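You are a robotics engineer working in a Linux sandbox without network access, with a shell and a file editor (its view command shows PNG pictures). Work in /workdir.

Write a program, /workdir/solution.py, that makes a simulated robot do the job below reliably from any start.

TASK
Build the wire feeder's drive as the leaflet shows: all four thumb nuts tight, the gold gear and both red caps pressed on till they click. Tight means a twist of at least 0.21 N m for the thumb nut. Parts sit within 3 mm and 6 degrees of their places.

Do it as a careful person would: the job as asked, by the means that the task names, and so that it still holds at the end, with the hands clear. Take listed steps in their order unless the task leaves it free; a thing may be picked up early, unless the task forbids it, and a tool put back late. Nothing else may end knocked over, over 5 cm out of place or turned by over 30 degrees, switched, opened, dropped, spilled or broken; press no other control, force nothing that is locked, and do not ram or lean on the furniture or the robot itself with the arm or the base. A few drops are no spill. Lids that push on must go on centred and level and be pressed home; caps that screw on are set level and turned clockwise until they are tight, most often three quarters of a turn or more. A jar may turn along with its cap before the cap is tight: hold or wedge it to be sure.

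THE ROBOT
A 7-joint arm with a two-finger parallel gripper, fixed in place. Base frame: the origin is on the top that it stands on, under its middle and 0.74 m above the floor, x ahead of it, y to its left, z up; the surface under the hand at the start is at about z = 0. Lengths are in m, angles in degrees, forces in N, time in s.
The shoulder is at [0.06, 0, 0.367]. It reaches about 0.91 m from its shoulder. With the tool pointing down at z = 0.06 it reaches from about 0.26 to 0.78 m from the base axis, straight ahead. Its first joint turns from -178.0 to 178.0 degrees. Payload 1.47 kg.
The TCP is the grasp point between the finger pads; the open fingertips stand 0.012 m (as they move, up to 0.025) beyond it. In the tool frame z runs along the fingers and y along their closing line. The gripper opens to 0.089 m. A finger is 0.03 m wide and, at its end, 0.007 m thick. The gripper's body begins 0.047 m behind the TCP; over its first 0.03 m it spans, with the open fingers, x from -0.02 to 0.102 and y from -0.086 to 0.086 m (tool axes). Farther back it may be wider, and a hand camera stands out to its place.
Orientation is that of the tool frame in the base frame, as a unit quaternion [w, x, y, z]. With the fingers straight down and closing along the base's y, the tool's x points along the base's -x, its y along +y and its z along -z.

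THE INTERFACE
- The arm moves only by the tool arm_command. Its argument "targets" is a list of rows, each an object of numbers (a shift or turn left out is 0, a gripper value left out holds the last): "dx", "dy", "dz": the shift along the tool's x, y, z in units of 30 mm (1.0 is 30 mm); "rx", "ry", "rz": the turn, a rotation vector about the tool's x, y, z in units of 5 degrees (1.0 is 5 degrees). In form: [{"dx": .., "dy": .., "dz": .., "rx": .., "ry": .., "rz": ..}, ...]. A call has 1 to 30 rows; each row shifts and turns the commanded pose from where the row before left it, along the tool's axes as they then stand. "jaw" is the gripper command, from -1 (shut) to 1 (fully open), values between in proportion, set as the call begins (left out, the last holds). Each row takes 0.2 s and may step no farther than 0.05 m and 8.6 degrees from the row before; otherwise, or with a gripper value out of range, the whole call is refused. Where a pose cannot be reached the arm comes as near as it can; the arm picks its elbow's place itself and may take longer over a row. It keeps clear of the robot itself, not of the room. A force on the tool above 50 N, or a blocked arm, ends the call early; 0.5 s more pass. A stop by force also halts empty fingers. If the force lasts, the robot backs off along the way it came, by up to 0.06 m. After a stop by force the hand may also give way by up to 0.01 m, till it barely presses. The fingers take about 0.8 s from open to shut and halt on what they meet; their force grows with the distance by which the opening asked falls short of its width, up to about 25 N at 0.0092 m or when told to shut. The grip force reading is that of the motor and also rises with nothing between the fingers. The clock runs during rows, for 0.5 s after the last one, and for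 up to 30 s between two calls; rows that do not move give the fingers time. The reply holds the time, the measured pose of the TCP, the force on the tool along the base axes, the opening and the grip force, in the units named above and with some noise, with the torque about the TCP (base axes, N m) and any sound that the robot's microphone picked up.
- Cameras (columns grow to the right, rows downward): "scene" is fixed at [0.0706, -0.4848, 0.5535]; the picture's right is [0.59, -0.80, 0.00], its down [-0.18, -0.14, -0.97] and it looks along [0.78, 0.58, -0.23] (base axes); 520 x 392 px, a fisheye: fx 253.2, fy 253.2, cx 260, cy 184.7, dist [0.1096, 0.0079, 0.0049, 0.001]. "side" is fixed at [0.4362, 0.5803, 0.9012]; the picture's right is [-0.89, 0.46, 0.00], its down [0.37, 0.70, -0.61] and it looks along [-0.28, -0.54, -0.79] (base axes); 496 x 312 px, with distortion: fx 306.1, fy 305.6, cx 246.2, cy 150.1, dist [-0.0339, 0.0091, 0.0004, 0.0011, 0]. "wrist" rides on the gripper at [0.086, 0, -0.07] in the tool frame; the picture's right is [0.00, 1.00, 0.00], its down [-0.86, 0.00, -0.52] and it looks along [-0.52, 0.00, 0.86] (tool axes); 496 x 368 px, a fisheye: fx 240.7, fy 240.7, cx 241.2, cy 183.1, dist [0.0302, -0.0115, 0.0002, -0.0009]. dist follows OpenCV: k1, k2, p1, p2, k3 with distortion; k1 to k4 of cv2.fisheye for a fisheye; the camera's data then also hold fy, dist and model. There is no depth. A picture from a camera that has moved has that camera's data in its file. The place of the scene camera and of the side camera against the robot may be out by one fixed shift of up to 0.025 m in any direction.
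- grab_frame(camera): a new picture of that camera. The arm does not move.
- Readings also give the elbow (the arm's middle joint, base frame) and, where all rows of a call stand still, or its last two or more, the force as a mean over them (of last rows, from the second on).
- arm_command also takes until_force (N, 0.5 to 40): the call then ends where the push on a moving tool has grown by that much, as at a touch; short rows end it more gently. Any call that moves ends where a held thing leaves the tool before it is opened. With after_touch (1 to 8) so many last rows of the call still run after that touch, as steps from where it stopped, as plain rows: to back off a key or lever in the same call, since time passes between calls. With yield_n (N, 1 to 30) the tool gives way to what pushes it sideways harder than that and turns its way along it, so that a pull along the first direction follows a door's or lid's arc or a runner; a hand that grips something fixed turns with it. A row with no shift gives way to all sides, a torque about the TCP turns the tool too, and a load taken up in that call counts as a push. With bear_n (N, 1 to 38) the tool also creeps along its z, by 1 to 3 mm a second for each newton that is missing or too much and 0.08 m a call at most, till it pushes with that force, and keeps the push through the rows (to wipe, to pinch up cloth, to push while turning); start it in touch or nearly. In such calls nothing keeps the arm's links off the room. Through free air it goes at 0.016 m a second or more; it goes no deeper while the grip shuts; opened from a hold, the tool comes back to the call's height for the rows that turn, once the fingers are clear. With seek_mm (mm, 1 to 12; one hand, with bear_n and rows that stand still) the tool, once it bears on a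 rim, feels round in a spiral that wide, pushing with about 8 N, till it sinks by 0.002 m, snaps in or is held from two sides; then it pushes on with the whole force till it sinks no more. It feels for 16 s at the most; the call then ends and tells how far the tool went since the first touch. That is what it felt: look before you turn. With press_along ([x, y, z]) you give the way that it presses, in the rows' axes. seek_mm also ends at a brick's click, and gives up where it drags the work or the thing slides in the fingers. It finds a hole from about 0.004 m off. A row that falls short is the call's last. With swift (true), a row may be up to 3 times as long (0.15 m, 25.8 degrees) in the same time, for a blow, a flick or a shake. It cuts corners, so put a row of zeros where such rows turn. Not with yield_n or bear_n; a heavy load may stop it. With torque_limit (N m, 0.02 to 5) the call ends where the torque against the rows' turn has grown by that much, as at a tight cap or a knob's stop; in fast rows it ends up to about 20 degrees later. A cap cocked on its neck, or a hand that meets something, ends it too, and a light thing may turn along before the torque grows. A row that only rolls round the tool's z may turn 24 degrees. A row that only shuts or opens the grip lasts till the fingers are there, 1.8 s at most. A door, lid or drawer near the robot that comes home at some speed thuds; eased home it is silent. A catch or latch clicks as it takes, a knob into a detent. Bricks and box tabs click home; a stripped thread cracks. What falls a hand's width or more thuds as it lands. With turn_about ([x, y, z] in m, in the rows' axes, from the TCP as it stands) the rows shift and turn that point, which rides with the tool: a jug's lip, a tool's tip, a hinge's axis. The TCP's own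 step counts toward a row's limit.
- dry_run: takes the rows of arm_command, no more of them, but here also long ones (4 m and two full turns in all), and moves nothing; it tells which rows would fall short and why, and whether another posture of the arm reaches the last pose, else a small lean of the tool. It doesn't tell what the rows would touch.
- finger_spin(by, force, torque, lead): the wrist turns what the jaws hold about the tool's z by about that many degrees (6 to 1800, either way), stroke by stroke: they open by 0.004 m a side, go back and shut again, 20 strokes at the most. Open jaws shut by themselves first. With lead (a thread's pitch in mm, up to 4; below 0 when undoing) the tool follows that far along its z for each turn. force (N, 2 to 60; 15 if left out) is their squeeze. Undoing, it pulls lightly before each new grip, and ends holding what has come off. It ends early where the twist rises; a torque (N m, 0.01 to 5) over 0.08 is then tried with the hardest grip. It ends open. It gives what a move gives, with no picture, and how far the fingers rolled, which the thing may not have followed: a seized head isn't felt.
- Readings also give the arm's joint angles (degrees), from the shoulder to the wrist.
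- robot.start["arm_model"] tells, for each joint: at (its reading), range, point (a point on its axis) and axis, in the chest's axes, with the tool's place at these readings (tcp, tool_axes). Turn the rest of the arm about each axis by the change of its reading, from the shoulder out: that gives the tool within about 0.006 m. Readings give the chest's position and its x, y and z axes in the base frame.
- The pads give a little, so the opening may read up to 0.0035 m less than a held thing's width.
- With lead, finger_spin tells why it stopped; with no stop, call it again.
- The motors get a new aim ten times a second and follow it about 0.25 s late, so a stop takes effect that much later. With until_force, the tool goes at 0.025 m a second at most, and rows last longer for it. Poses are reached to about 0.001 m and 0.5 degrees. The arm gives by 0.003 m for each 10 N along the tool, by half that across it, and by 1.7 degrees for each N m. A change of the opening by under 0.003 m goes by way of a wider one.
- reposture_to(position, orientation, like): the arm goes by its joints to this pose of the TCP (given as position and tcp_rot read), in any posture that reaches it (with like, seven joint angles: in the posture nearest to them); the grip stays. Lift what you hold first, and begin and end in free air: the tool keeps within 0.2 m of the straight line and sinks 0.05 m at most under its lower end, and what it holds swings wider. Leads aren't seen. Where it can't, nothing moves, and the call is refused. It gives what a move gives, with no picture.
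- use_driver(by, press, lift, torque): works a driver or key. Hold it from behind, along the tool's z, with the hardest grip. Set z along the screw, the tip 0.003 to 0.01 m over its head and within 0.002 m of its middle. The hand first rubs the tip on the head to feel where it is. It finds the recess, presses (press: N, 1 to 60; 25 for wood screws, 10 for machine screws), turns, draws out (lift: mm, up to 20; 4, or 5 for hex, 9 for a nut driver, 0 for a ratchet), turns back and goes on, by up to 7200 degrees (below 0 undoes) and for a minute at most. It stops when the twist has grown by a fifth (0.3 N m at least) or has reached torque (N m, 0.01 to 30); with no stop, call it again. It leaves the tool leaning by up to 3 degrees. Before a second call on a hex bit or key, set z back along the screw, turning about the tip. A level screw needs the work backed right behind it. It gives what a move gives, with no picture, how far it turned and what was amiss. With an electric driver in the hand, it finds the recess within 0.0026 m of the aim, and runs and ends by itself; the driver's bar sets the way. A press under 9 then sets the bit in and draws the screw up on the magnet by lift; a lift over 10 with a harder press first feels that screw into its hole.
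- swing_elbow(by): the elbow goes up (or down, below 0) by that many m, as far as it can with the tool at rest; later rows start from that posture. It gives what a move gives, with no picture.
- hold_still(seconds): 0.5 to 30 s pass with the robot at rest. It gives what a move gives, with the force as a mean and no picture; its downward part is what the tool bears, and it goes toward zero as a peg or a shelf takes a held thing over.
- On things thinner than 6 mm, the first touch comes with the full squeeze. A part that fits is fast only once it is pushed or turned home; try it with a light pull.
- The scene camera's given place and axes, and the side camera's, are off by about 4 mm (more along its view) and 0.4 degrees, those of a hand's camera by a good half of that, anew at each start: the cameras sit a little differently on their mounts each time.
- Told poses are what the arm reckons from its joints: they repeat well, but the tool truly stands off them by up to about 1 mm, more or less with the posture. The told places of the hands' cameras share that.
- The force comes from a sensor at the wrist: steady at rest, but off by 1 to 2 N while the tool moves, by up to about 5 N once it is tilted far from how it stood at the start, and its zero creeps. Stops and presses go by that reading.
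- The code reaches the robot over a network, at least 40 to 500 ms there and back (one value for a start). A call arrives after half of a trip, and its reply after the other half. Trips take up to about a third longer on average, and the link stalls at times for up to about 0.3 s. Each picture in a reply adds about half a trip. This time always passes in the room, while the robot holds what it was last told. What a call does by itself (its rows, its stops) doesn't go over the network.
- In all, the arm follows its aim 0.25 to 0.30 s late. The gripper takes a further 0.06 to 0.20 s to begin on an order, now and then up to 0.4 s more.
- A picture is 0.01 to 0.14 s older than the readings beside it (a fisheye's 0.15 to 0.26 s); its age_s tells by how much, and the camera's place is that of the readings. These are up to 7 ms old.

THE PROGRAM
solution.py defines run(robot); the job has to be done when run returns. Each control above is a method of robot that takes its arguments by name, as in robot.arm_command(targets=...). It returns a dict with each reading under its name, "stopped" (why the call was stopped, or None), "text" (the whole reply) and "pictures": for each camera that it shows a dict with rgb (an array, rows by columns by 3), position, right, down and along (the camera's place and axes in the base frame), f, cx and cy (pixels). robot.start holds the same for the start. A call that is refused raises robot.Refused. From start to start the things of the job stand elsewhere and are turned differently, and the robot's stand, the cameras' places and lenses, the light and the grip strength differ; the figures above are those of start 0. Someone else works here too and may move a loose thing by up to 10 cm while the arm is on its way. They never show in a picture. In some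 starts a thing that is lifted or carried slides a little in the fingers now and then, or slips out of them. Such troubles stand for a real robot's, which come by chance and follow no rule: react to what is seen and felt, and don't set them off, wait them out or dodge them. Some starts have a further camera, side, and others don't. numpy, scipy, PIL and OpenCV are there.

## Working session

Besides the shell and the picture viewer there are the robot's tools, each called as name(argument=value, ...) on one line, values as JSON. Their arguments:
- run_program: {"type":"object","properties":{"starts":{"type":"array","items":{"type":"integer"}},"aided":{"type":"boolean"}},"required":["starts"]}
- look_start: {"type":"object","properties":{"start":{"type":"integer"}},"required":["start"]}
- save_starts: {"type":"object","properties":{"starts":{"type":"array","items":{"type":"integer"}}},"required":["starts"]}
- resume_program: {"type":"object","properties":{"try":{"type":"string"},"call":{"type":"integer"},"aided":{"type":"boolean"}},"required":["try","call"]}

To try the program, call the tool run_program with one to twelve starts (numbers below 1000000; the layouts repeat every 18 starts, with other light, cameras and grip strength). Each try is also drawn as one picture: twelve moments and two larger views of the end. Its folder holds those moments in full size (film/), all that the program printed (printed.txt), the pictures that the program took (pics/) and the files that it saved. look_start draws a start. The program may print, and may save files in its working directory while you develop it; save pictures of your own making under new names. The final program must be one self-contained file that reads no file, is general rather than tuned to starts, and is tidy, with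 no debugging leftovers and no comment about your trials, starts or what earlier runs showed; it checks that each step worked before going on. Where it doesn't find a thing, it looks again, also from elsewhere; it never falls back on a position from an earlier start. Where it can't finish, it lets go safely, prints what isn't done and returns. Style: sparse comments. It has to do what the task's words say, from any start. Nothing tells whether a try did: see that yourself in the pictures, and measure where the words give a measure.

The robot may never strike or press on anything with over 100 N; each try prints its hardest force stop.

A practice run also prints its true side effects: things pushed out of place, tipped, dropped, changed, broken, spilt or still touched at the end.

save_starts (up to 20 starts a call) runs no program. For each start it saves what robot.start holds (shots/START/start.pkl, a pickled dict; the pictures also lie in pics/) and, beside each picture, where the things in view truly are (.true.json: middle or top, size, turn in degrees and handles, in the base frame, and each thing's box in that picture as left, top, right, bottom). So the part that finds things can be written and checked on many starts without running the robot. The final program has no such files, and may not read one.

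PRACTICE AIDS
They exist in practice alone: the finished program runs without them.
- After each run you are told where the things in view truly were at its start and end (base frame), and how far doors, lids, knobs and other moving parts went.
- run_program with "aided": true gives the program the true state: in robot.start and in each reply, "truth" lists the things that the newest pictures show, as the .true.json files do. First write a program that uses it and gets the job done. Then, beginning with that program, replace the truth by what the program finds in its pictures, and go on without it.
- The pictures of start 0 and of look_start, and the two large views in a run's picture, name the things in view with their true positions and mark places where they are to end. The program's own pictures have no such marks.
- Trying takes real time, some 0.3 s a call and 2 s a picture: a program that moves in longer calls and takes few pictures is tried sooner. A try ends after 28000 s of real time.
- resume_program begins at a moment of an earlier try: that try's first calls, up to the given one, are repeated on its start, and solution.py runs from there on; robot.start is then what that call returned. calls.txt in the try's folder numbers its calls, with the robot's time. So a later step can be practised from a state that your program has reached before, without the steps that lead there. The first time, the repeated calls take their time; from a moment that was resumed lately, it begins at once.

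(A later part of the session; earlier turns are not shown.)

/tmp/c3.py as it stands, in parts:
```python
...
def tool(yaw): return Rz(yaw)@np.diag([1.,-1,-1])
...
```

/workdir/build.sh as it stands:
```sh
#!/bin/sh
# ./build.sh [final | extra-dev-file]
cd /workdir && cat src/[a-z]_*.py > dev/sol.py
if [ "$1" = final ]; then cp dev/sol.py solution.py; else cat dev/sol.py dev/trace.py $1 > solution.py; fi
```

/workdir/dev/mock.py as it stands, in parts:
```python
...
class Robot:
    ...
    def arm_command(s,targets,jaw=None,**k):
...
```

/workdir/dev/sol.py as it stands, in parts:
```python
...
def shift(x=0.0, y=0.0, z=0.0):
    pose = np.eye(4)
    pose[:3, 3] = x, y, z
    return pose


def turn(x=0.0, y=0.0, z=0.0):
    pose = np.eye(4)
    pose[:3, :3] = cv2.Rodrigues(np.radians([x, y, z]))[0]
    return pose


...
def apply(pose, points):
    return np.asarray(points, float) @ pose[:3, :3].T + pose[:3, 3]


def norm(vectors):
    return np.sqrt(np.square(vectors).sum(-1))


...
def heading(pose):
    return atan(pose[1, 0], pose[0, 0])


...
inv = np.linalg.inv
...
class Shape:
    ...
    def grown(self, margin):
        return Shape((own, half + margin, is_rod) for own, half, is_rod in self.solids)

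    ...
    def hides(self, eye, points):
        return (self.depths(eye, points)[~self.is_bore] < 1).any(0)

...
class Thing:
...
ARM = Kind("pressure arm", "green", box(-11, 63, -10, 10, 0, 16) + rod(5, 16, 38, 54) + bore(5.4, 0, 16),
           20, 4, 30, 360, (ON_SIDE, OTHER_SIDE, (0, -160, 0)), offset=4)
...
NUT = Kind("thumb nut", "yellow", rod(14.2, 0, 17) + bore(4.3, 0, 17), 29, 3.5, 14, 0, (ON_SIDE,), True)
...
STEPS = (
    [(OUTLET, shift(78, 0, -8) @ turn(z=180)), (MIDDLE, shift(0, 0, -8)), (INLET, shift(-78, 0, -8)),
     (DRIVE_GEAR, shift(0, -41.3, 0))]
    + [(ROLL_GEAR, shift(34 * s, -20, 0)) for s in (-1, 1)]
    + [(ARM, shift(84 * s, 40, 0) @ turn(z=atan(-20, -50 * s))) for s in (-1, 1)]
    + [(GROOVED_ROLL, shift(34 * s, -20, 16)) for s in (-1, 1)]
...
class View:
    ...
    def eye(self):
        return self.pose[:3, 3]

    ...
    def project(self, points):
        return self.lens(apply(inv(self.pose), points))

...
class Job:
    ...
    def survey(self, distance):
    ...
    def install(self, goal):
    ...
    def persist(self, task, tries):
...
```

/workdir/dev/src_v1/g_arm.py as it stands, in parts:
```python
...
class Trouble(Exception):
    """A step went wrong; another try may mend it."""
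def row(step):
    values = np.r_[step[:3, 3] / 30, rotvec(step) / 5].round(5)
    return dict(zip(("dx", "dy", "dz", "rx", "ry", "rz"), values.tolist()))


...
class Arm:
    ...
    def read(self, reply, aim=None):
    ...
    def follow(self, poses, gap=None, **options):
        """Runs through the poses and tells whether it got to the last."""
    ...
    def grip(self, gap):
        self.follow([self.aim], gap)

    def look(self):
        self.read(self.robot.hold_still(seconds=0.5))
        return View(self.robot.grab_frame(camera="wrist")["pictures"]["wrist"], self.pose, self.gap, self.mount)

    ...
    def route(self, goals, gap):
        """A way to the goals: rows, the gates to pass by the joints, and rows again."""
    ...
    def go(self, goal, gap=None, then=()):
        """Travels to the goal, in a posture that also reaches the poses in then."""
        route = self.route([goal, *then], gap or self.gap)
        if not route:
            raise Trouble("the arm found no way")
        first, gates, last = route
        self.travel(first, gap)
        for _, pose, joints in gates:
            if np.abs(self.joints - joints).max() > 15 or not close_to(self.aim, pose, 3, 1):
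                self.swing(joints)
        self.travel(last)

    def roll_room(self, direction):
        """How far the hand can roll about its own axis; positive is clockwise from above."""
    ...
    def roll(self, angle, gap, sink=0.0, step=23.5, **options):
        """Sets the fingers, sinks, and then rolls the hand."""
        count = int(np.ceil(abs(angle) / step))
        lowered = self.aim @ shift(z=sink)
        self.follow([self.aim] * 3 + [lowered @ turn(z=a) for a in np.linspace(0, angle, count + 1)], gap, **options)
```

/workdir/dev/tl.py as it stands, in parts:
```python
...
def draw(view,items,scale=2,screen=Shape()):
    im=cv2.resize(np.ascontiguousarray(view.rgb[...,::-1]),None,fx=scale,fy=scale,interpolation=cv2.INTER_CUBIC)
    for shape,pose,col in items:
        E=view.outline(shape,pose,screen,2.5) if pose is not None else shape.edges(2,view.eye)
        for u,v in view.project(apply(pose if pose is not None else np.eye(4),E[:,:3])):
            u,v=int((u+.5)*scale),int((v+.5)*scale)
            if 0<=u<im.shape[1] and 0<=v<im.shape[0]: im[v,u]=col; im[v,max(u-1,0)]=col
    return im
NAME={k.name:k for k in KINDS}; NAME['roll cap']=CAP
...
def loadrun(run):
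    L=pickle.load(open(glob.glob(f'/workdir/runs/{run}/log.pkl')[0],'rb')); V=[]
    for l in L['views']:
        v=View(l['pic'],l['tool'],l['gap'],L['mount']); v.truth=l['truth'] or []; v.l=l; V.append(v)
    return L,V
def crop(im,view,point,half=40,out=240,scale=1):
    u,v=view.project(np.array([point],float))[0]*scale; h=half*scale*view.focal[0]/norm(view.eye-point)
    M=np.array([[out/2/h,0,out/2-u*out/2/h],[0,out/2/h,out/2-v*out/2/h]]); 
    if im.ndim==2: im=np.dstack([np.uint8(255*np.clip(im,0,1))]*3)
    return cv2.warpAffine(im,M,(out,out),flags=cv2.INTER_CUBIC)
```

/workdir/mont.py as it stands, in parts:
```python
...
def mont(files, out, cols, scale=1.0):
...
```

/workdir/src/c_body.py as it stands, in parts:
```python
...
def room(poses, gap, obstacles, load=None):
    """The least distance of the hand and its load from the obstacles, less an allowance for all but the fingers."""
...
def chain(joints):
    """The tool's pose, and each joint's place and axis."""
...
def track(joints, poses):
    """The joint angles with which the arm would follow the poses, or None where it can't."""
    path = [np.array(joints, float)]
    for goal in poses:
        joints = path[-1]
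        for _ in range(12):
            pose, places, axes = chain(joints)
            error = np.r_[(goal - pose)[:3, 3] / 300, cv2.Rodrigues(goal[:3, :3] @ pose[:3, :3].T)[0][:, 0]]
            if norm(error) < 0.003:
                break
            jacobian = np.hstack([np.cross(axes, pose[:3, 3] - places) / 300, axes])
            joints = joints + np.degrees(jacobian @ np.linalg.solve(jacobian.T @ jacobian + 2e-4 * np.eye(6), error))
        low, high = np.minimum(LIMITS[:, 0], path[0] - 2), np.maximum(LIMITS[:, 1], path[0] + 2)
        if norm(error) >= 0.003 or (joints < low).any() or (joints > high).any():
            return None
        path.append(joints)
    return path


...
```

```bash
cd /workdir && grep -n "torque_limit" runs/016_start6/out.txt | cut -c1-230 | head -24; grep -n -B3 -A3 "torque_limit': 0.2" runs/016_start6/out.txt | cut -c1-230 | head -24
```

```text
360: 413.4 #241 arm 20 rz360 {'torque_limit': 0.12, 'jaw': -1.0} [414.8 150.  109.1] F [0.1, -0.4, -3.2] Tz -0.03 gap 28.6/27.6 [-10, 13, 30, 146, -18, 23, 161]   
363: 424.2 #244 arm 20 rz360 {'torque_limit': 0.1, 'jaw': -0.48} [414.3 149.3 110.9] F [-2.2, -0.6, -0.2] Tz 0.01 gap 28.6/15.9 [-10, 13, 30, 146, -16, 24, 159]   
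365: 434.2 #246 arm 20 rz360 {'torque_limit': 0.1, 'jaw': -0.48} [414.6 149.7 109.9] F [-1.8, -0.8, -0.1] Tz -0.04 gap 28.6/16.2 [-9, 13, 29, 146, -16, 23, 159]   
367: 444.4 #248 arm 20 rz360 {'torque_limit': 0.1, 'jaw': -0.48} [414.5 149.3 108.3] F [-1.7, -1.2, -0.3] Tz 0.01 gap 28.6/16.4 [-10, 14, 30, 146, -18, 23, 161]   
369: 454.6 #250 arm 20 rz360 {'torque_limit': 0.1, 'jaw': -0.48} [414.5 149.5 105.9] F [-1.8, -0.9, -0.1] Tz -0.04 gap 28.6/16.2 [-9, 14, 29, 146, -17, 23, 160]   
371: 464.9 #252 arm 20 rz360 {'torque_limit': 0.1, 'jaw': -0.48} [414.8 149.8 105.1] F [-0.3, 0.0, -0.2] Tz -0.07 gap 27.9/15.8 [-11, 14, 31, 146, -19, 23, 159] row 20: the torque grew by the amount asked; the   
374: 471.1 #255 arm 27 rz90 {'torque_limit': 0.29, 'jaw': -1.0} [415.  149.3 104.9] F [0.5, -1.0, 0.6] Tz -0.09 gap 27.9/27.9 [-26, 18, 44, 145, -30, 25, 90] row 8: the torque grew by the amount asked; the c  
395: 502.9 #270 arm 18 rz310 {'torque_limit': 0.12, 'jaw': -1.0} [366.4 101.4 107.5] F [1.7, -1.0, -2.8] Tz -0.02 gap 27.5/27.7 [2, 3, 16, 159, -6, 18, 157]   
398: 514.0 #273 arm 19 rz340 {'torque_limit': 0.1, 'jaw': -0.48} [366.2 101.5 109.6] F [2.2, -0.6, -0.7] Tz -0.05 gap 27.5/16.4 [9, 2, 9, 159, -4, 18, 166]   
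400: 524.4 #275 arm 19 rz330 {'torque_limit': 0.1, 'jaw': -0.48} [366.4 101.3 109. ] F [2.2, -0.6, -0.5] Tz -0.04 gap 27.5/16.3 [15, 3, 4, 159, -4, 18, 166]   
402: 533.9 #277 arm 19 rz330 {'torque_limit': 0.1, 'jaw': -0.48} [366.1 101.4 107.6] F [3.1, -3.2, -0.4] Tz -0.01 gap 27.5/16.4 [17, 3, 1, 159, -4, 18, 167]   
404: 543.3 #279 arm 19 rz330 {'torque_limit': 0.1, 'jaw': -0.48} [366.  101.3 106.4] F [2.9, -3.0, -0.4] Tz -0.02 gap 27.5/16.3 [19, 3, -1, 159, -4, 17, 167]   
406: 552.9 #281 arm 19 rz330 {'torque_limit': 0.1, 'jaw': -0.48} [365.9 101.4 104.9] F [2.5, -0.9, -0.3] Tz -0.05 gap 27.5/16.7 [21, 4, -3, 159, -3, 17, 166]   
408: 561.6 #283 arm 19 rz330 {'torque_limit': 0.1, 'jaw': -0.48} [366.4 101.5 106.5] F [0.1, -0.4, -0.1] Tz -0.1 gap 27.5/16.7 [13, 3, 5, 159, -5, 17, 30] row 15: the torque grew by the amount asked; the   
411: 567.8 #286 arm 29 rz100 {'torque_limit': 0.29, 'jaw': -1.0} [366.5 101.7 106.3] F [-0.1, -0.8, -0.3] Tz -0.18 gap 27.5/28.1 [8, 4, 10, 159, -6, 17, -49] row 8: the torque grew by the amount asked; the c  
432: 591.9 #300 arm 20 rz360 {'torque_limit': 0.12, 'jaw': -1.0} [492.3 142.   96.4] F [2.1, 0.4, -2.7] Tz -0.03 gap 28.6/28.1 [53, 27, -33, 130, 30, 30, 152]   
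435: 602.5 #303 arm 20 rz360 {'torque_limit': 0.1, 'jaw': -0.48} [491.9 141.7  98.9] F [0.1, 0.8, 0.2] Tz -0.05 gap 28.6/16.1 [53, 27, -33, 130, 30, 30, 152]   
437: 612.5 #305 arm 20 rz360 {'torque_limit': 0.1, 'jaw': -0.48} [491.6 141.4  97.8] F [0.2, -0.2, -0.4] Tz 0.01 gap 28.6/17.1 [54, 27, -34, 130, 30, 30, 151]   
439: 622.3 #307 arm 20 rz360 {'torque_limit': 0.1, 'jaw': -0.48} [491.5 141.5  96.9] F [0.7, 1.3, 0.3] Tz -0.06 gap 28.6/16.3 [54, 27, -34, 130, 31, 30, 150]   
441: 632.4 #309 arm 20 rz360 {'torque_limit': 0.1, 'jaw': -0.48} [491.9 141.8  95.1] F [0.5, 0.8, -0.2] Tz -0.03 gap 28.6/16.3 [54, 28, -34, 130, 32, 30, 150]   
443: 642.5 #311 arm 20 rz360 {'torque_limit': 0.1, 'jaw': -0.48} [491.8 141.7  93.8] F [0.1, 0.8, -0.5] Tz 0.02 gap 28.6/16.4 [54, 28, -34, 130, 32, 30, 150]   
445: 649.2 #313 arm 20 rz360 {'torque_limit': 0.1, 'jaw': -0.48} [491.8 142.4  93.1] F [0.4, 0.5, -0.3] Tz -0.05 gap 27.5/14.9 [-17, 28, 33, 130, -31, 30, -158] row 6: the torque grew by the amount asked; the c  
448: 656.7 #316 arm 29 rz100 {'torque_limit': 0.29, 'jaw': -1.0} [491.7 142.7  93.9] F [1.2, -0.6, -0.4] Tz -0.25 gap 27.5/28.2 [-12, 26, 28, 131, -26, 28, -133] row 15: the torque grew by the amount asked; the   
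469: 686.9 #331 arm 19 rz330 {'torque_limit': 0.12, 'jaw': -1.0} [373.2  23.2  95.7] F [5.2, 0.1, -5.5] Tz -0.01 gap 27.9/28.2 [34, 6, -27, 161, 9, 14, 163]   
371- 464.9 #252 arm 20 rz360 {'torque_limit': 0.1, 'jaw': -0.48} [414.8 149.8 105.1] F [-0.3, 0.0, -0.2] Tz -0.07 gap 27.9/15.8 [-11, 14, 31, 146, -19, 23, 159] row 20: the torque grew by the amount asked; the   
372- 467.5 #253 arm 8 rz-90 {'jaw': -0.21} [414.9 149.5 104.9] F [0.5, -1.1, -0.1] Tz -0.02 gap 35.4/0.0 [-29, 19, 47, 145, -34, 26, 79]   
373- 468.5 #254 arm 1 rz0 {'jaw': -1.0} [415.  149.6 104.9] F [0.8, -0.2, -0.1] Tz -0.01 gap 27.9/27.8 [-29, 19, 47, 145, -34, 26, 79]   
374: 471.1 #255 arm 27 rz90 {'torque_limit': 0.29, 'jaw': -1.0} [415.  149.3 104.9] F [0.5, -1.0, 0.6] Tz -0.09 gap 27.9/27.9 [-26, 18, 44, 145, -30, 25, 90] row 8: the torque grew by the amount asked; the c  
375- 472.1 #256 arm 1 rz0 {'jaw': -0.21} [415.  149.4 104.8] F [0.2, -0.6, -0.2] Tz -0.01 gap 34.7/0.1 [-26, 18, 44, 145, -30, 25, 90]   
376- 473.1 #257 arm 2 rz0  [415.  149.5 155.1] F [0.3, -0.8, -0.3] Tz -0.02 gap 34.7/0.1 [-36, 6, 58, 146, -10, 31, 75]   
377- 473.1 ===== step 11 thumb nut 0.1s [([18.0, 322.0, 102.0, -3.0], -10.0)]
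--
408- 561.6 #283 arm 19 rz330 {'torque_limit': 0.1, 'jaw': -0.48} [366.4 101.5 106.5] F [0.1, -0.4, -0.1] Tz -0.1 gap 27.5/16.7 [13, 3, 5, 159, -5, 17, 30] row 15: the torque grew by the amount asked; the   
409- 564.2 #284 arm 8 rz-90 {'jaw': -0.21} [366.8 101.  106.5] F [0.8, -1.0, -0.6] Tz -0.02 gap 35.4/0.1 [7, 3, 11, 159, -6, 17, -60]   
410- 565.2 #285 arm 1 rz0 {'jaw': -1.0} [366.4 101.2 106.4] F [-2.7, -1.7, 2.4] Tz -0.01 gap 27.5/27.3 [7, 3, 11, 159, -6, 17, -60]   
411: 567.8 #286 arm 29 rz100 {'torque_limit': 0.29, 'jaw': -1.0} [366.5 101.7 106.3] F [-0.1, -0.8, -0.3] Tz -0.18 gap 27.5/28.1 [8, 4, 10, 159, -6, 17, -49] row 8: the torque grew by the amount asked; the c  
412- 568.8 #287 arm 1 rz0 {'jaw': -0.21} [366.6 101.7 106.4] F [0.6, -1.0, -0.6] Tz -0.03 gap 34.7/0.1 [8, 4, 10, 159, -6, 17, -49]   
413- 570.0 #288 arm 2 rz0  [365.5 102.4 157. ] F [0.4, -0.9, -0.4] Tz -0.02 gap 34.7/0.1 [8, -8, 11, 159, 1, 29, -54]   
414- 570.0 ===== step 12 thumb nut 0.0s [([18.0, 455.0, 90.0, -3.0], -10.0)]
--
445- 649.2 #313 arm 20 rz360 {'torque_limit': 0.1, 'jaw': -0.48} [491.8 142.4  93.1] F [0.4, 0.5, -0.3] Tz -0.05 gap 27.5/14.9 [-17, 28, 33, 130, -31, 30, -158] row 6: the torque grew by the amount asked; the c  
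446- 651.0 #314 arm 5 rz-10 {'jaw': -0.21} [491.8 142.8  94.1] F [0.5, -0.9, -0.3] Tz -0.03 gap 35.4/0.0 [-19, 28, 35, 130, -33, 30, -167]   
447- 652.0 #315 arm 1 rz0 {'jaw': -1.0} [491.8 142.3  94.1] F [0.6, -1.7, -0.1] Tz -0.05 gap 28.6/27.7 [-19, 28, 35, 130, -33, 30, -167]   
448: 656.7 #316 arm 29 rz100 {'torque_limit': 0.29, 'jaw': -1.0} [491.7 142.7  93.9] F [1.2, -0.6, -0.4] Tz -0.25 gap 27.5/28.2 [-12, 26, 28, 131, -26, 28, -133] row 15: the torque grew by the amount asked; the   
449- 657.7 #317 arm 1 rz0 {'jaw': -0.21} [491.7 142.7  93.9] F [0.4, -1.2, -0.6] Tz -0.03 gap 34.7/0.0 [-12, 26, 29, 131, -26, 29, -134]   
450- 658.7 #318 arm 2 rz0  [491.8 142.1 143.5] F [0.1, -0.9, -0.4] Tz -0.03 gap 34.7/0.0 [-17, 19, 35, 131, -18, 35, -139]   
451- 658.7 ===== step 13 thumb nut 0.1s [([4.0, 314.0, 90.0, 1.0], -10.0)]
--
```

```bash
cd /workdir && python3 - <<'EOF'
import re
p='src/c_body.py'; s=open(p).read()
s=s.replace("""        for _ in range(12):
            pose, places, axes = chain(joints)""","""        for _ in range(20):
            pose, places, axes = chain(joints)""")
s=s.replace("""            joints = joints + np.degrees(jacobian @ np.linalg.solve(jacobian.T @ jacobian + 2e-4 * np.eye(6), error))
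""","""            change = np.degrees(jacobian @ np.linalg.solve(jacobian.T @ jacobian + 2e-4 * np.eye(6), error))
            joints = joints + change / max(1, np.abs(change).max() / 20)
""")
open(p,'w').write(s)
p='src/g_arm.py'; s=open(p).read()
s=s.replace("""        route = self.route([goal, *then], gap or self.gap)
        if not route:
            raise Trouble("the arm found no way")
""","""        while not (route := self.route([goal, *then], gap or self.gap)):
            higher = shift(z=40) @ self.aim
            if higher[2, 3] > 200 or room([higher], self.gap, self.obstacles) < 0 or not self.follow([higher]):
                raise Trouble("the arm found no way")
""")
open(p,'w').write(s)
EOF
cat > dev/t3.py <<'EOF'
def DEV(job):
    arm = job.arm; job.survey(400)
    job.persist(lambda _: job.install(Thing(ARM, job.bench.plate @ STEPS[6][1])), 6)
    goal = Thing(NUT, job.bench.plate @ STEPS[12][1])
    def yaw(tag):
        arm.look(); print(tag, 'hand %.1f Tz %.2f' % (heading(arm.pose), arm.twist), [(t['yaw'], t['foot_top_z'][0]) for t in arm.robot.truth if t['name'] == 'thumb nut' and t['centre'][2] > 0.05])
    old = job.tighten
    def tighten():
        yaw('snug'); r = old(); yaw('tight')
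        arm.roll(max(arm.roll_room(-1), -90), 35); arm.grip(0); yaw('regrip'); out = []
        for i in range(16):
            o = arm.robot.arm_command(targets=[row(turn(z=1.5))]); arm.read(o); out.append((round(float(heading(arm.pose)), 1), arm.twist, o.get('heard') or ''))
            if i % 2: yaw('step')
            if abs(arm.twist) > 0.7: break
        print(out)
        return r
    job.tighten = tighten
    job.persist(lambda _: job.install(goal), 6)
EOF
./build.sh dev/t3.py && OPENBLAS_NUM_THREADS=1 timeout 200 python3 dev/mock.py | grep -v slanted | cut -c1-160
```

```text
layout 0 sim 365 cpu 5 repostures 18 strokes [220, 210, 330, 360]
layout 1 sim 421 cpu 4 repostures 34 strokes [360, 330, 360, 320]
layout 2 sim 395 cpu 4 repostures 26 strokes [360, 350, 360, 330]
layout 3 sim 468 cpu 5 repostures 45 strokes [210, 130, 340, 220]
layout 4 sim 440 cpu 4 repostures 38 strokes [370, 230, 330, 330]
layout 5 sim 402 cpu 9 repostures 21 strokes [370, 360, 380, 350]
layout 6 sim 367 cpu 7 repostures 14 strokes [350, 340, 380, 370]
layout 7 sim 435 cpu 4 repostures 38 strokes [290, 220, 340]
   (none known) thumb nut
layout 8 sim 403 cpu 4 repostures 25 strokes [240, 200, 290, 310]
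layout 9 sim 428 cpu 4 repostures 36 strokes [260, 220, 330, 330]
layout 10 sim 431 cpu 5 repostures 31 strokes [320, 290, 300, 340]
layout 11 sim 426 cpu 4 repostures 30 strokes [290, 330, 350, 340]
layout 12 sim 337 cpu 3 repostures 14 strokes [350, 340, 380, 360]
layout 13 sim 430 cpu 6 repostures 30 strokes [280, 300, 360, 330]
layout 14 sim 389 cpu 4 repostures 26 strokes [220, 180, 210, 180]
layout 15 sim 401 cpu 8 repostures 18 strokes [350, 300, 370, 380]
layout 16 sim 465 cpu 4 repostures 43 strokes [290, 320, 350, 320]
layout 17 sim 493 cpu 5 repostures 46 strokes [320, 230, 330, 330]
```

run_program(starts=[19,21], aided=true)

```text
start 19: the program ran to its end; ended at 344 s after 197 calls; force stops 0; side effects: none; picture: runs/019_start19/film.png
truly, at the start (base frame, m): inlet guide middle [0.675, 0.201, 0.02], turned 166.0 degrees; middle guide middle [0.315, 0.106, 0.02], turned -71.0 degrees; outlet guide middle [0.259, -0.256, 0.02], turned -153.0 degrees; roll gear middle [0.451, -0.009, 0.014], turned -15.0 degrees; grooved roll middle [0.53, 0.055, 0.006], turned 174.0 degrees; pressure arm middle [0.419, 0.322, 0.019], turned 172.0 degrees; pressure roll middle [0.489, 0.186, 0.006], turned 121.0 degrees; roll gear middle [0.248, -0.418, 0.014], turned 46.0 degrees; grooved roll middle [0.07, -0.323, 0.006], turned 143.0 degrees; pressure arm middle [0.245, 0.112, 0.019], turned 22.0 degrees; pressure roll middle [0.146, -0.279, 0.006], turned -11.0 degrees; drive gear middle [0.416, 0.061, 0.012], turned 121.0 degrees; roll cap middle [0.24, 0.212, 0.008], turned 47.0 degrees; thumb nut middle [0.591, 0.002, 0.009], turned -166.0 degrees; thumb nut middle [0.6, 0.163, 0.009], turned 17.0 degrees; roll cap middle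 [0.265, -0.317, 0.008], turned 47.0 degrees
truly, at the end (base frame, m): inlet guide middle [0.675, 0.201, 0.02], turned 166.0 degrees; middle guide middle [0.315, 0.106, 0.02], turned -71.0 degrees; outlet guide middle [0.259, -0.256, 0.02], turned -153.0 degrees; roll gear middle [0.451, -0.009, 0.014], turned -15.0 degrees; grooved roll middle [0.53, 0.055, 0.006], turned 174.0 degrees; pressure arm middle [0.419, 0.322, 0.019], turned 172.0 degrees; pressure roll middle [0.489, 0.186, 0.006], turned 121.0 degrees; roll gear middle [0.248, -0.418, 0.014], turned 46.0 degrees; grooved roll middle [0.07, -0.323, 0.006], turned 143.0 degrees; pressure arm middle [0.363, -0.045, 0.065], turned -157.0 degrees; pressure roll middle [0.146, -0.279, 0.006], turned -11.0 degrees; drive gear middle [0.416, 0.061, 0.012], turned 121.0 degrees; roll cap middle [0.24, 0.212, 0.008], turned 47.0 degrees; thumb nut middle [0.387, -0.035, 0.07], turned -7.0 degrees; thumb nut middle [0.6, 0.163, 0.009], turned 17.0 degrees; roll cap middle [0.265, -0.317, 0.008], turned 47.0 degrees
Trying again: it found no way there; nothing moved.
Trying again: the pressure arm slid in the fingers.
Trying again: the pressure arm slid in the fingers.
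Trying again: the pressure arm slid in the fingers.
snug hand 33.6 Tz -0.02 [(17.0, 0.062)]
tight hand 108.2 Tz -0.06 [(3.0, 0.062)]
regrip hand 168.7 Tz 0.05 [(3.0, 0.062)]
step hand 165.7 Tz 0.15 [(1.0, 0.062)]
step hand 162.6 Tz 0.24 [(-1.0, 0.062)]
step hand 160.0 Tz 0.11 [(-3.0, 0.062)]
step hand 157.2 Tz 0.28 [(-5.0, 0.062)]
step hand 153.9 Tz 0.17 [(-5.0, 0.062)]
step hand 150.7 Tz 0.15 [(-6.0, 0.062)]
step hand 148.0 Tz 0.22 [(-6.0, 0.062)]
step hand 144.8 Tz 0.09 [(-7.0, 0.062)]
[(167.8, 0.34, ''), (166.0, 0.25, ''), (164.7, 0.37, ''), (163.1, 0.32, ''), (161.8, 0.34, ''), (160.2, 0.34, ''), (158.9, 0.48, ''), (157.5, 0.4, ''), (155.8, 0.44, ''), (154.3, 0.38, ''), (152.7, 0.39, ''), (151.0, 0.33, ''), (149.7, 0.39, ''), (148.2, 0.37, ''), (146.8, 0.37, ''), (145.0, 0.27, '')]
sim 344 s, real 340 s, 197 calls

start 21: the program ran to its end; ended at 249 s after 128 calls; force stops 0; side effects: none; picture: runs/019_start21/film.png
truly, at the start (base frame, m): inlet guide middle [0.349, 0.18, 0.02], turned 171.0 degrees; middle guide middle [0.394, 0.078, 0.02], turned 140.0 degrees; outlet guide middle [0.45, -0.01, 0.02], turned -50.0 degrees; roll gear middle [0.315, 0.232, 0.014], turned 22.0 degrees; grooved roll middle [0.374, 0.348, 0.006], turned 123.0 degrees; pressure arm middle [0.469, 0.162, 0.019], turned 139.0 degrees; pressure roll middle [0.465, 0.411, 0.006], turned 170.0 degrees; roll gear middle [0.209, -0.296, 0.014], turned 151.0 degrees; grooved roll middle [0.076, -0.3, 0.006], turned 144.0 degrees; pressure roll middle [0.169, -0.196, 0.006], turned 48.0 degrees; drive gear middle [0.506, 0.067, 0.012], turned -4.0 degrees; roll cap middle [0.431, -0.046, 0.008], turned 140.0 degrees; thumb nut middle [0.487, 0.332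, 0.009], turned 28.0 degrees; thumb nut middle [0.545, 0.233, 0.009], turned 99.0 degrees; roll cap middle [0.353, -0.085, 0.008], turned -73.0 degrees; thumb nut middle [0.255, -0.174, 0.009], turned -119.0 degrees
truly, at the end (base frame, m): inlet guide middle [0.349, 0.18, 0.02], turned 171.0 degrees; middle guide middle [0.394, 0.078, 0.02], turned 140.0 degrees; outlet guide middle [0.45, -0.01, 0.02], turned -50.0 degrees; roll gear middle [0.315, 0.232, 0.014], turned 22.0 degrees; grooved roll middle [0.374, 0.348, 0.006], turned 123.0 degrees; pressure arm middle [0.328, 0.061, 0.065], turned -157.0 degrees; pressure roll middle [0.465, 0.411, 0.006], turned 170.0 degrees; roll gear middle [0.209, -0.296, 0.014], turned 151.0 degrees; grooved roll middle [0.076, -0.3, 0.006], turned 144.0 degrees; pressure roll middle [0.169, -0.196, 0.006], turned 48.0 degrees; drive gear middle [0.506, 0.067, 0.012], turned -4.0 degrees; roll cap middle [0.431, -0.046, 0.008], turned 140.0 degrees; thumb nut middle [0.487, 0.332, 0.009], turned 28.0 degrees; thumb nut middle [0.545, 0.233, 0.009], turned 99.0 degrees; roll cap middle [0.353, -0.085, 0.008], turned -73.0 degrees; thumb nut middle [0.255, -0.174, 0.009], turned -119.0 degrees
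snug hand -5.5 Tz -0.05 []
tight hand 67.4 Tz -0.07 [(-156.0, 0.062)]
regrip hand 157.3 Tz -0.05 []
step hand 154.9 Tz 0.15 []
step hand 151.8 Tz 0.22 []
step hand 148.9 Tz 0.14 []
step hand 145.8 Tz 0.16 [(-163.0, 0.062)]
step hand 142.8 Tz 0.22 [(-163.0, 0.062)]
step hand 139.8 Tz 0.14 [(-164.0, 0.062)]
step hand 136.8 Tz 0.10 [(-164.0, 0.062)]
step hand 133.6 Tz 0.06 [(-164.0, 0.062)]
[(156.3, 0.33, ''), (155.2, 0.21, ''), (153.5, 0.31, ''), (152.2, 0.38, ''), (150.8, 0.37, ''), (149.1, 0.39, ''), (147.5, 0.41, ''), (146.2, 0.34, ''), (144.4, 0.29, ''), (143.2, 0.31, ''), (141.5, 0.3, ''), (140.2, 0.27, ''), (138.2, 0.17, ''), (137.1, 0.22, ''), (135.6, 0.23, ''), (133.8, 0.2, '')]
sim 249 s, real 252 s, 128 calls
```

```bash
cd /workdir && grep -n "TROUBLE\|REFUSED\|load\|grip " runs/019_start19/out.txt | cut -c1-210 | head -60
```

```text
51:  62.6 grip 0.1s pressure arm [245.4 111.5  19. ] yaw 22 lean 0 sc 0.67+0.02 ([32.0, 195.0, 29.0, -10.0, -0.0, 0.0], -8.4, '')
62:  80.5 grip 0.1s pressure arm [244.8 111.6  19. ] yaw 22 lean 0 sc 0.77+0.10 ([32.0, 194.0, 29.0, -10.0, -0.0, 0.0], -8.2, '')
67:  89.6 REFUSED reposture_to it found no way there; nothing moved {'position': [0.3209118949442591, 0.09745957314847974, 0.1281302523617533], 'orientation': [-0.00148589463992673, 0.9898244775000132, 0.077542
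69:  91.2 REFUSED reposture_to it found no way there; nothing moved {'position': [0.3471668047238771, 0.1023367699696243, 0.1207420231871391], 'orientation': [-0.02586781163110417, 0.9887348940888743, 0.0466824
70:  91.2 REFUSED reposture_to it found no way there; nothing moved {'position': [0.33454829012785353, 0.0993565733425797, 0.12357340789033526], 'orientation': [-0.01234069980875737, 0.9892802968913678, 0.06227
71:  91.2 REFUSED reposture_to it found no way there; nothing moved {'position': [0.324172522600342, 0.09781216199239239, 0.12692212551604898], 'orientation': [-0.003775164717940645, 0.9897087876257972, 0.07396
72:  91.2 REFUSED reposture_to it found no way there; nothing moved {'position': [0.31620754375375293, 0.09704866342390353, 0.12999264561345827], 'orientation': [0.0015048478821170913, 0.9899686705964295, 0.082
73:  91.2 REFUSED reposture_to it found no way there; nothing moved {'position': [0.3103096385758085, 0.0966828063522845, 0.1325159418101607], 'orientation': [0.004758657091219819, 0.9901041929369993, 0.0890559
74:  91.2 REFUSED reposture_to it found no way there; nothing moved {'position': [0.3060310708316318, 0.09651243533987718, 0.1344711570929484], 'orientation': [0.006789403707589154, 0.9901659376859486, 0.093693
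76:  92.9 REFUSED reposture_to it found no way there; nothing moved {'position': [0.31002817465634497, 0.09666923084942516, 0.13264140315124745], 'orientation': [0.004900619812839663, 0.9901092517017694, 0.0893
83: 100.7 grip 0.0s pressure arm [360. 180.  19.] yaw 31 lean 0 sc 1.00+0.00 ([31.0, 328.0, 29.0, 0.0, -0.0, -0.0], -8.5, '')
88: 103.2 grip 0.0s pressure arm [359.7 179.6  19. ] yaw 31 lean 0 sc 0.76+0.10 ([31.0, 327.0, 29.0, 0.0, -0.0, -0.0], -8.5, '')
95: 114.0 REFUSED reposture_to it found no way there; nothing moved {'position': [0.4366199359178879, 0.17396973536162827, 0.15878335037403912], 'orientation': [-0.12524046337315256, 0.9709870409122471, -0.1278
101: 124.2 load [-0.   4.7]
102: 124.2 TROUBLE the pressure arm slid in the fingers
109: 136.7 grip 0.0s pressure arm [380. 160.  19.] yaw 27 lean 0 sc 1.00+0.00 ([27.0, 336.0, 29.0, 0.0, -0.0, 0.0], -8.5, '')
115: 139.3 grip 0.0s pressure arm [381.4 159.8  19. ] yaw 27 lean 0 sc 0.76+0.10 ([26.0, 337.0, 29.0, 0.0, -0.0, -0.0], -8.5, '')
121: 152.0 load [0.  4.7]
122: 152.0 TROUBLE the pressure arm slid in the fingers
129: 164.8 grip 0.0s pressure arm [380. 160.  19.] yaw 27 lean 0 sc 1.00+0.00 ([27.0, 336.0, 29.0, 0.0, -0.0, 0.0], -8.5, '')
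134: 167.4 grip 0.0s pressure arm [380.7 158.4  19. ] yaw 26 lean 0 sc 0.75+0.10 ([26.0, 336.0, 29.0, -0.0, -0.0, 0.0], -8.5, '')
140: 180.1 load [0.  3.1]
141: 180.1 TROUBLE the pressure arm slid in the fingers
148: 193.3 grip 0.0s pressure arm [380. 160.  19.] yaw 27 lean 0 sc 1.00+0.00 ([27.0, 336.0, 29.0, 0.0, -0.0, 0.0], -8.5, '')
153: 195.9 grip 0.0s pressure arm [380.6 159.3  19. ] yaw 26 lean 0 sc 0.76+0.10 ([26.0, 336.0, 29.0, -0.0, -0.0, 0.0], -8.5, '')
159: 208.6 load [1.4 0. ]
167: 214.3 grip 0.1s thumb nut [590.6   1.4   8.5] yaw -0 lean 0 sc 0.74+0.02 ([0.0, 531.0, 28.0, -30.0, -0.0, 0.0], -9.7, '')
173: 220.0 grip 0.0s thumb nut [590.7   1.2   8.5] yaw -0 lean 0 sc 0.77+0.10 ([0.0, 531.0, 28.0, -30.0, -0.0, 0.0], -9.7, '')
179: 229.0 load [-1. -0.]
```

```bash
cd /workdir && sed -n '56,103p' runs/019_start19/out.txt | grep -v REFUSED | cut -c1-190; cat > dev/r2.py <<'EOF'
from tl import *
L,V=loadrun(sys.argv[1]); ims=[]
for v in V:
    if v.l['load']:
        n,p=v.l['load']; k=NAME[n]
        im=draw(v,[(k.shape,v.tool@p,(0,0,255))],scale=2)
        ims.append(crop(im,v,apply(v.tool@p,k.middle),60,400,2))
        t=min((t for t in v.truth if t['name']==n or n=='red cap'),key=lambda t:norm(1000*np.array(t['centre'])-v.tool[:3,3]),default=None)
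        if t: print(n,'true-in-tool',apply(inv(v.tool),1000*np.array(t['centre'])),'model',apply(p,k.middle),t.get('tilt'),t['yaw'],round(heading(v.tool@p)))
cv2.imwrite('pics/a.png',mont(ims,3))
EOF
OPENBLAS_NUM_THREADS=1 python3 dev/r2.py 019_start19; cat mont.py
```

```text
  79.4 #45 arm 8 rz-32  [224.9 103.2  79.5] F [0.2, 0.3, 0.1] Tz 0.01 gap 32.0/0.0 [-15, 18, 63, 162, 121, -19, -98]   
  80.5 #47 pic 12
  80.5 found 0.1s 
         red cap [239.5 211.5   7.7] yaw 0 lean 0 sc 0.81+0.10 
         pressure arm [244.8 111.6  19. ] yaw 22 lean 0 sc 0.77+0.10 
         middle guide [314.8 104.8  19.7] yaw 110 lean 0 sc 0.73+0.10
  80.5 grip 0.1s pressure arm [244.8 111.6  19. ] yaw 22 lean 0 sc 0.77+0.10 ([32.0, 194.0, 29.0, -10.0, -0.0, 0.0], -8.2, '')
  81.9 #48 arm 1 rz0 {'jaw': -0.28} [224.8 103.3  78.2] F [0.0, -0.2, 0.2] Tz 0.0 gap 32.0/0.1 [-11, 17, 61, 162, 120, -18, -94]   
  84.6 #49 arm 5 rz0 {'until_force': 5} [224.4 103.   28.8] F [0.2, -0.3, 0.2] Tz 0.01 gap 32.0/0.1 [56, 22, -5, 159, 126, 2, -96]   
  85.9 #50 arm 1 rz0 {'jaw': -1.0} [224.4 102.9  28.6] F [0.6, 0.0, 0.1] Tz 0.01 gap 20.0/27.6 [56, 22, -5, 159, 126, 2, -96]   
  89.6 #51 arm 11 rz0  [223.7 102.9 189.6] F [-0.3, 0.2, -0.7] Tz 0.0 gap 20.0/27.5 [-69, 30, 119, 157, 142, -45, -120]   
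  91.2 #53 rep 0 rz0  [295.4  95.8 139.5] F [0.6, 0.0, -1.0] Tz 0.0 gap 20.0/28.0 [-54, 22, 98, 160, 115, -33, -89]   
  92.9 #60 rep 0 rz0  [302.7  96.3 136.3] F [0.6, -0.1, -1.0] Tz 0.0 gap 20.0/27.7 [-52, 21, 96, 160, 112, -31, -86]   
  94.9 #62 arm 3 rz0 {'until_force': 15} [296.7  96.9 165.1] F [0.7, 0.3, -0.7] Tz -0.02 gap 20.0/27.8 [-61, 29, 108, 159, 117, -41, -91]   
  96.5 #63 arm 5 rz-20  [341.6 168.7  53.3] F [0.1, 0.0, -0.7] Tz 0.01 gap 20.0/27.6 [-16, 52, 61, 135, 104, -45, -108]   
  98.6 #64 arm 4 rz0 {'until_force': 4} [340.4 168.9  28.6] F [-0.3, -0.5, 0.5] Tz 0.0 gap 20.0/27.9 [-12, 53, 56, 135, 99, -43, -104] row 4: the force on the tool changed by as much a  
  99.6 #65 arm 1 rz0 {'jaw': -0.41} [341.5 168.8  28.5] F [0.1, -0.1, -0.2] Tz 0.0 gap 25.6/0.1 [-13, 54, 56, 135, 100, -43, -104]   
 100.7 #66 arm 2 rz0  [340.7 168.6  78.7] F [0.3, -0.3, 0.2] Tz 0.0 gap 25.6/0.1 [-19, 49, 65, 135, 109, -46, -112]   
 100.7 ===== step 0 pressure arm 0.0s [([-7.0, 325.0, 75.0, -150.0], -8.9), ([-7.0, 325.0, 75.0, 30.0], -9.3)]
 100.7 grip 0.0s pressure arm [360. 180.  19.] yaw 31 lean 0 sc 1.00+0.00 ([31.0, 328.0, 29.0, 0.0, -0.0, -0.0], -8.5, '')
 102.1 #67 arm 1 rz0 {'jaw': -0.28} [341.6 168.3  78.4] F [-0.4, -0.3, 0.1] Tz 0.01 gap 31.6/0.0 [-19, 49, 65, 135, 109, -47, -112]   
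 103.2 #69 pic 13
 103.2 found 0.1s 
         pressure arm [359.7 179.6  19. ] yaw 31 lean 0 sc 0.76+0.10
 103.2 grip 0.0s pressure arm [359.7 179.6  19. ] yaw 31 lean 0 sc 0.76+0.10 ([31.0, 327.0, 29.0, 0.0, -0.0, -0.0], -8.5, '')
 104.5 #70 arm 1 rz-0 {'jaw': -0.28} [340.7 168.3  79.5] F [0.2, 0.1, 0.1] Tz 0.0 gap 31.6/0.1 [-19, 49, 65, 135, 110, -47, -112]   
 107.2 #71 arm 6 rz-0 {'until_force': 5} [340.4 168.3  28.8] F [-0.1, -0.1, -0.2] Tz 0.01 gap 31.6/0.0 [-12, 53, 56, 135, 100, -42, -104]   
 108.5 #72 arm 1 rz0 {'jaw': -1.0} [340.5 168.3  29. ] F [-0.2, -0.5, 0.4] Tz 0.01 gap 20.0/27.6 [-12, 53, 56, 135, 100, -42, -104]   
 110.3 #73 arm 5 rz0  [340.7 167.8 190.6] F [0.6, -0.2, -0.6] Tz 0.02 gap 20.0/28.0 [-33, 43, 85, 131, 127, -58, -126]   
 112.1 #74 rep 0 rz0  [370.  112.7 254.9] F [-0.5, -0.2, -1.1] Tz 0.01 gap 20.0/27.7 [-46, 61, 102, 129, 120, -81, -72]   
 114.0 #75 rep 0 rz0  [465.9 168.9 159.9] F [1.3, 0.0, -1.4] Tz 0.01 gap 20.0/27.8 [-22, 30, 65, 143, 80, -39, -31]   
 115.8 #77 rep 0 rz0  [459.4 182.7 155.5] F [2.1, -0.3, -1.0] Tz 0.08 gap 20.0/27.9 [-8, 12, 43, 152, 51, -16, -5]   
 117.2 #78 rep 0 rz0  [391.3 147.4 164.9] F [1.2, -0.4, -1.0] Tz 0.04 gap 20.0/27.7 [6, -8, 21, 162, 24, 11, 22]   
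 118.5 #79 rep 0 rz0  [303.5  89.3 170.1] F [0.2, -0.4, -0.4] Tz 0.01 gap 20.0/28.0 [19, -25, 1, 170, 1, 34, 44]   
 123.0 #80 arm 19 rz132  [383.9 -36.7 119.6] F [-0.4, 0.0, -0.4] Tz 0.01 gap 20.0/27.9 [-14, 1, 7, 158, -1, 21, 151]   
 124.2 #82 pic 14
 124.2 load [-0.   4.7]
 124.2 TROUBLE the pressure arm slid in the fingers
 126.3 #83 arm 4 rz0 {'until_force': 15} [384.  -36.8 149.5] F [0.0, -0.3, -0.4] Tz 0.0 gap 20.0/27.7 [-13, -6, 7, 158, 1, 28, 150]   
pressure arm true-in-tool [23.3  -0.03 10.46] model [22.32 -0.   10.  ] 0 -156.0 -157
pressure arm true-in-tool [24.3  -0.15 10.43] model [22.69 -0.   10.4 ] 0 -157.0 -156
pressure arm true-in-tool [23.35  0.13 10.8 ] model [22.02 -0.   10.3 ] 0 -157.0 -157
pressure arm true-in-tool [23.44 -0.57 10.21] model [22.14 -0.    9.9 ] 1 -157.0 -157
thumb nut true-in-tool [ 0.04 -0.17 19.2 ] model [ 0.  -0.  19.3] 0 -141.0 -5
import sys, cv2, numpy as np
def mont(files, out, cols, scale=1.0):
    ims=[cv2.imread(f) if isinstance(f,str) else f for f in files]
    ims=[cv2.resize(i,None,fx=scale,fy=scale,interpolation=cv2.INTER_CUBIC if scale>1 else cv2.INTER_AREA) for i in ims]
    h=max(i.shape[0] for i in ims); w=max(i.shape[1] for i in ims)
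    rows=(len(ims)+cols-1)//cols
    M=np.zeros((rows*h,cols*w,3),np.uint8)
    for k,i in enumerate(ims):
        M[k//cols*h:k//cols*h+i.shape[0],k%cols*w:k%cols*w+i.shape[1]]=i
    cv2.imwrite(out,M)
if __name__=='__main__':
    mont(sys.argv[4:],sys.argv[1],int(sys.argv[2]),float(sys.argv[3]))Traceback (most recent call last):
  File "/workdir/dev/r2.py", line 10, in <module>
    cv2.imwrite('pics/a.png',mont(ims,3))
                             ~~~~^^^^^^^
TypeError: mont() missing 1 required positional argument: 'cols'
```

```bash
cd /workdir && sed -i "s#cv2.imwrite('pics/a.png',mont(ims,3))#mont(ims,'pics/a.png',3)#" dev/r2.py && OPENBLAS_NUM_THREADS=1 python3 dev/r2.py 019_start19 >/dev/null
```

```text
(no output)
```

View /workdir/pics/a.png

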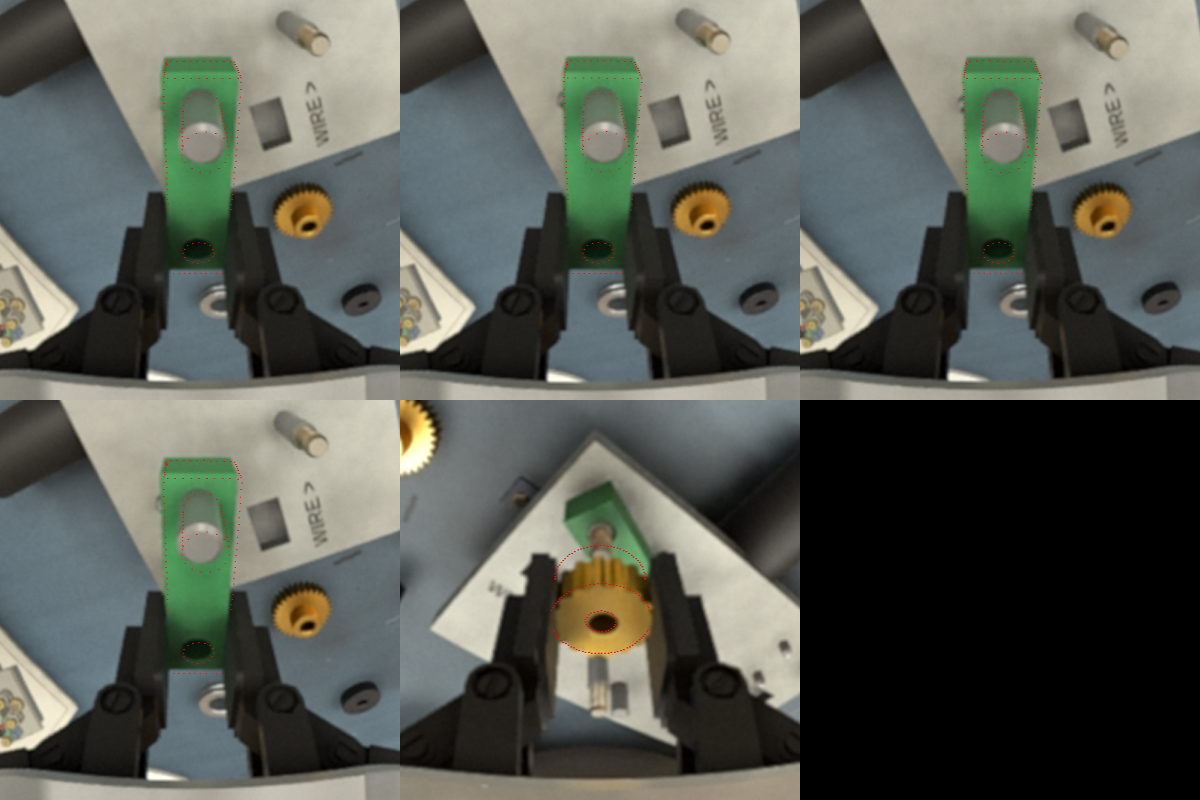

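```bash
cd /workdir && cat > dev/r3.py <<'EOF'
from tl import *
ims=[]
for run in ('017_start20','017_start31','019_start19','019_start21','016_start6'):
    L,V=loadrun(run)
    for v in V:
        for t in v.truth:
            if t['name']=='thumb nut':
                c=1000*np.array(t['centre']); d=norm(c-v.eye); el=(v.eye[2]-c[2])/d
                u=v.project(c[None])[0]
                if norm(u-v.centre)<200 and 30<u[1]<330 and not v.hand.grown(8).hides(v.eye,[c])[0]: ims.append((d*(el+.1)*(0.3 if t.get('tilt',0)>20 else 1),t.get('tilt'),crop(v.rgb[...,::-1].copy(),v,c,26,240)))
ims.sort(key=lambda a:a[0]); print([(round(a),b) for a,b,c in ims[:15]])
mont([c for a,b,c in ims[:15]],'pics/a.png',5)
EOF
OPENBLAS_NUM_THREADS=1 python3 dev/r3.py
```

```text
[(51, 180), (86, 180), (102, 0), (102, 0), (102, 0), (102, 0), (102, 0), (103, 0), (103, 0), (105, 0), (106, 0), (110, 0), (110, 0), (110, 0), (110, 0)]
```

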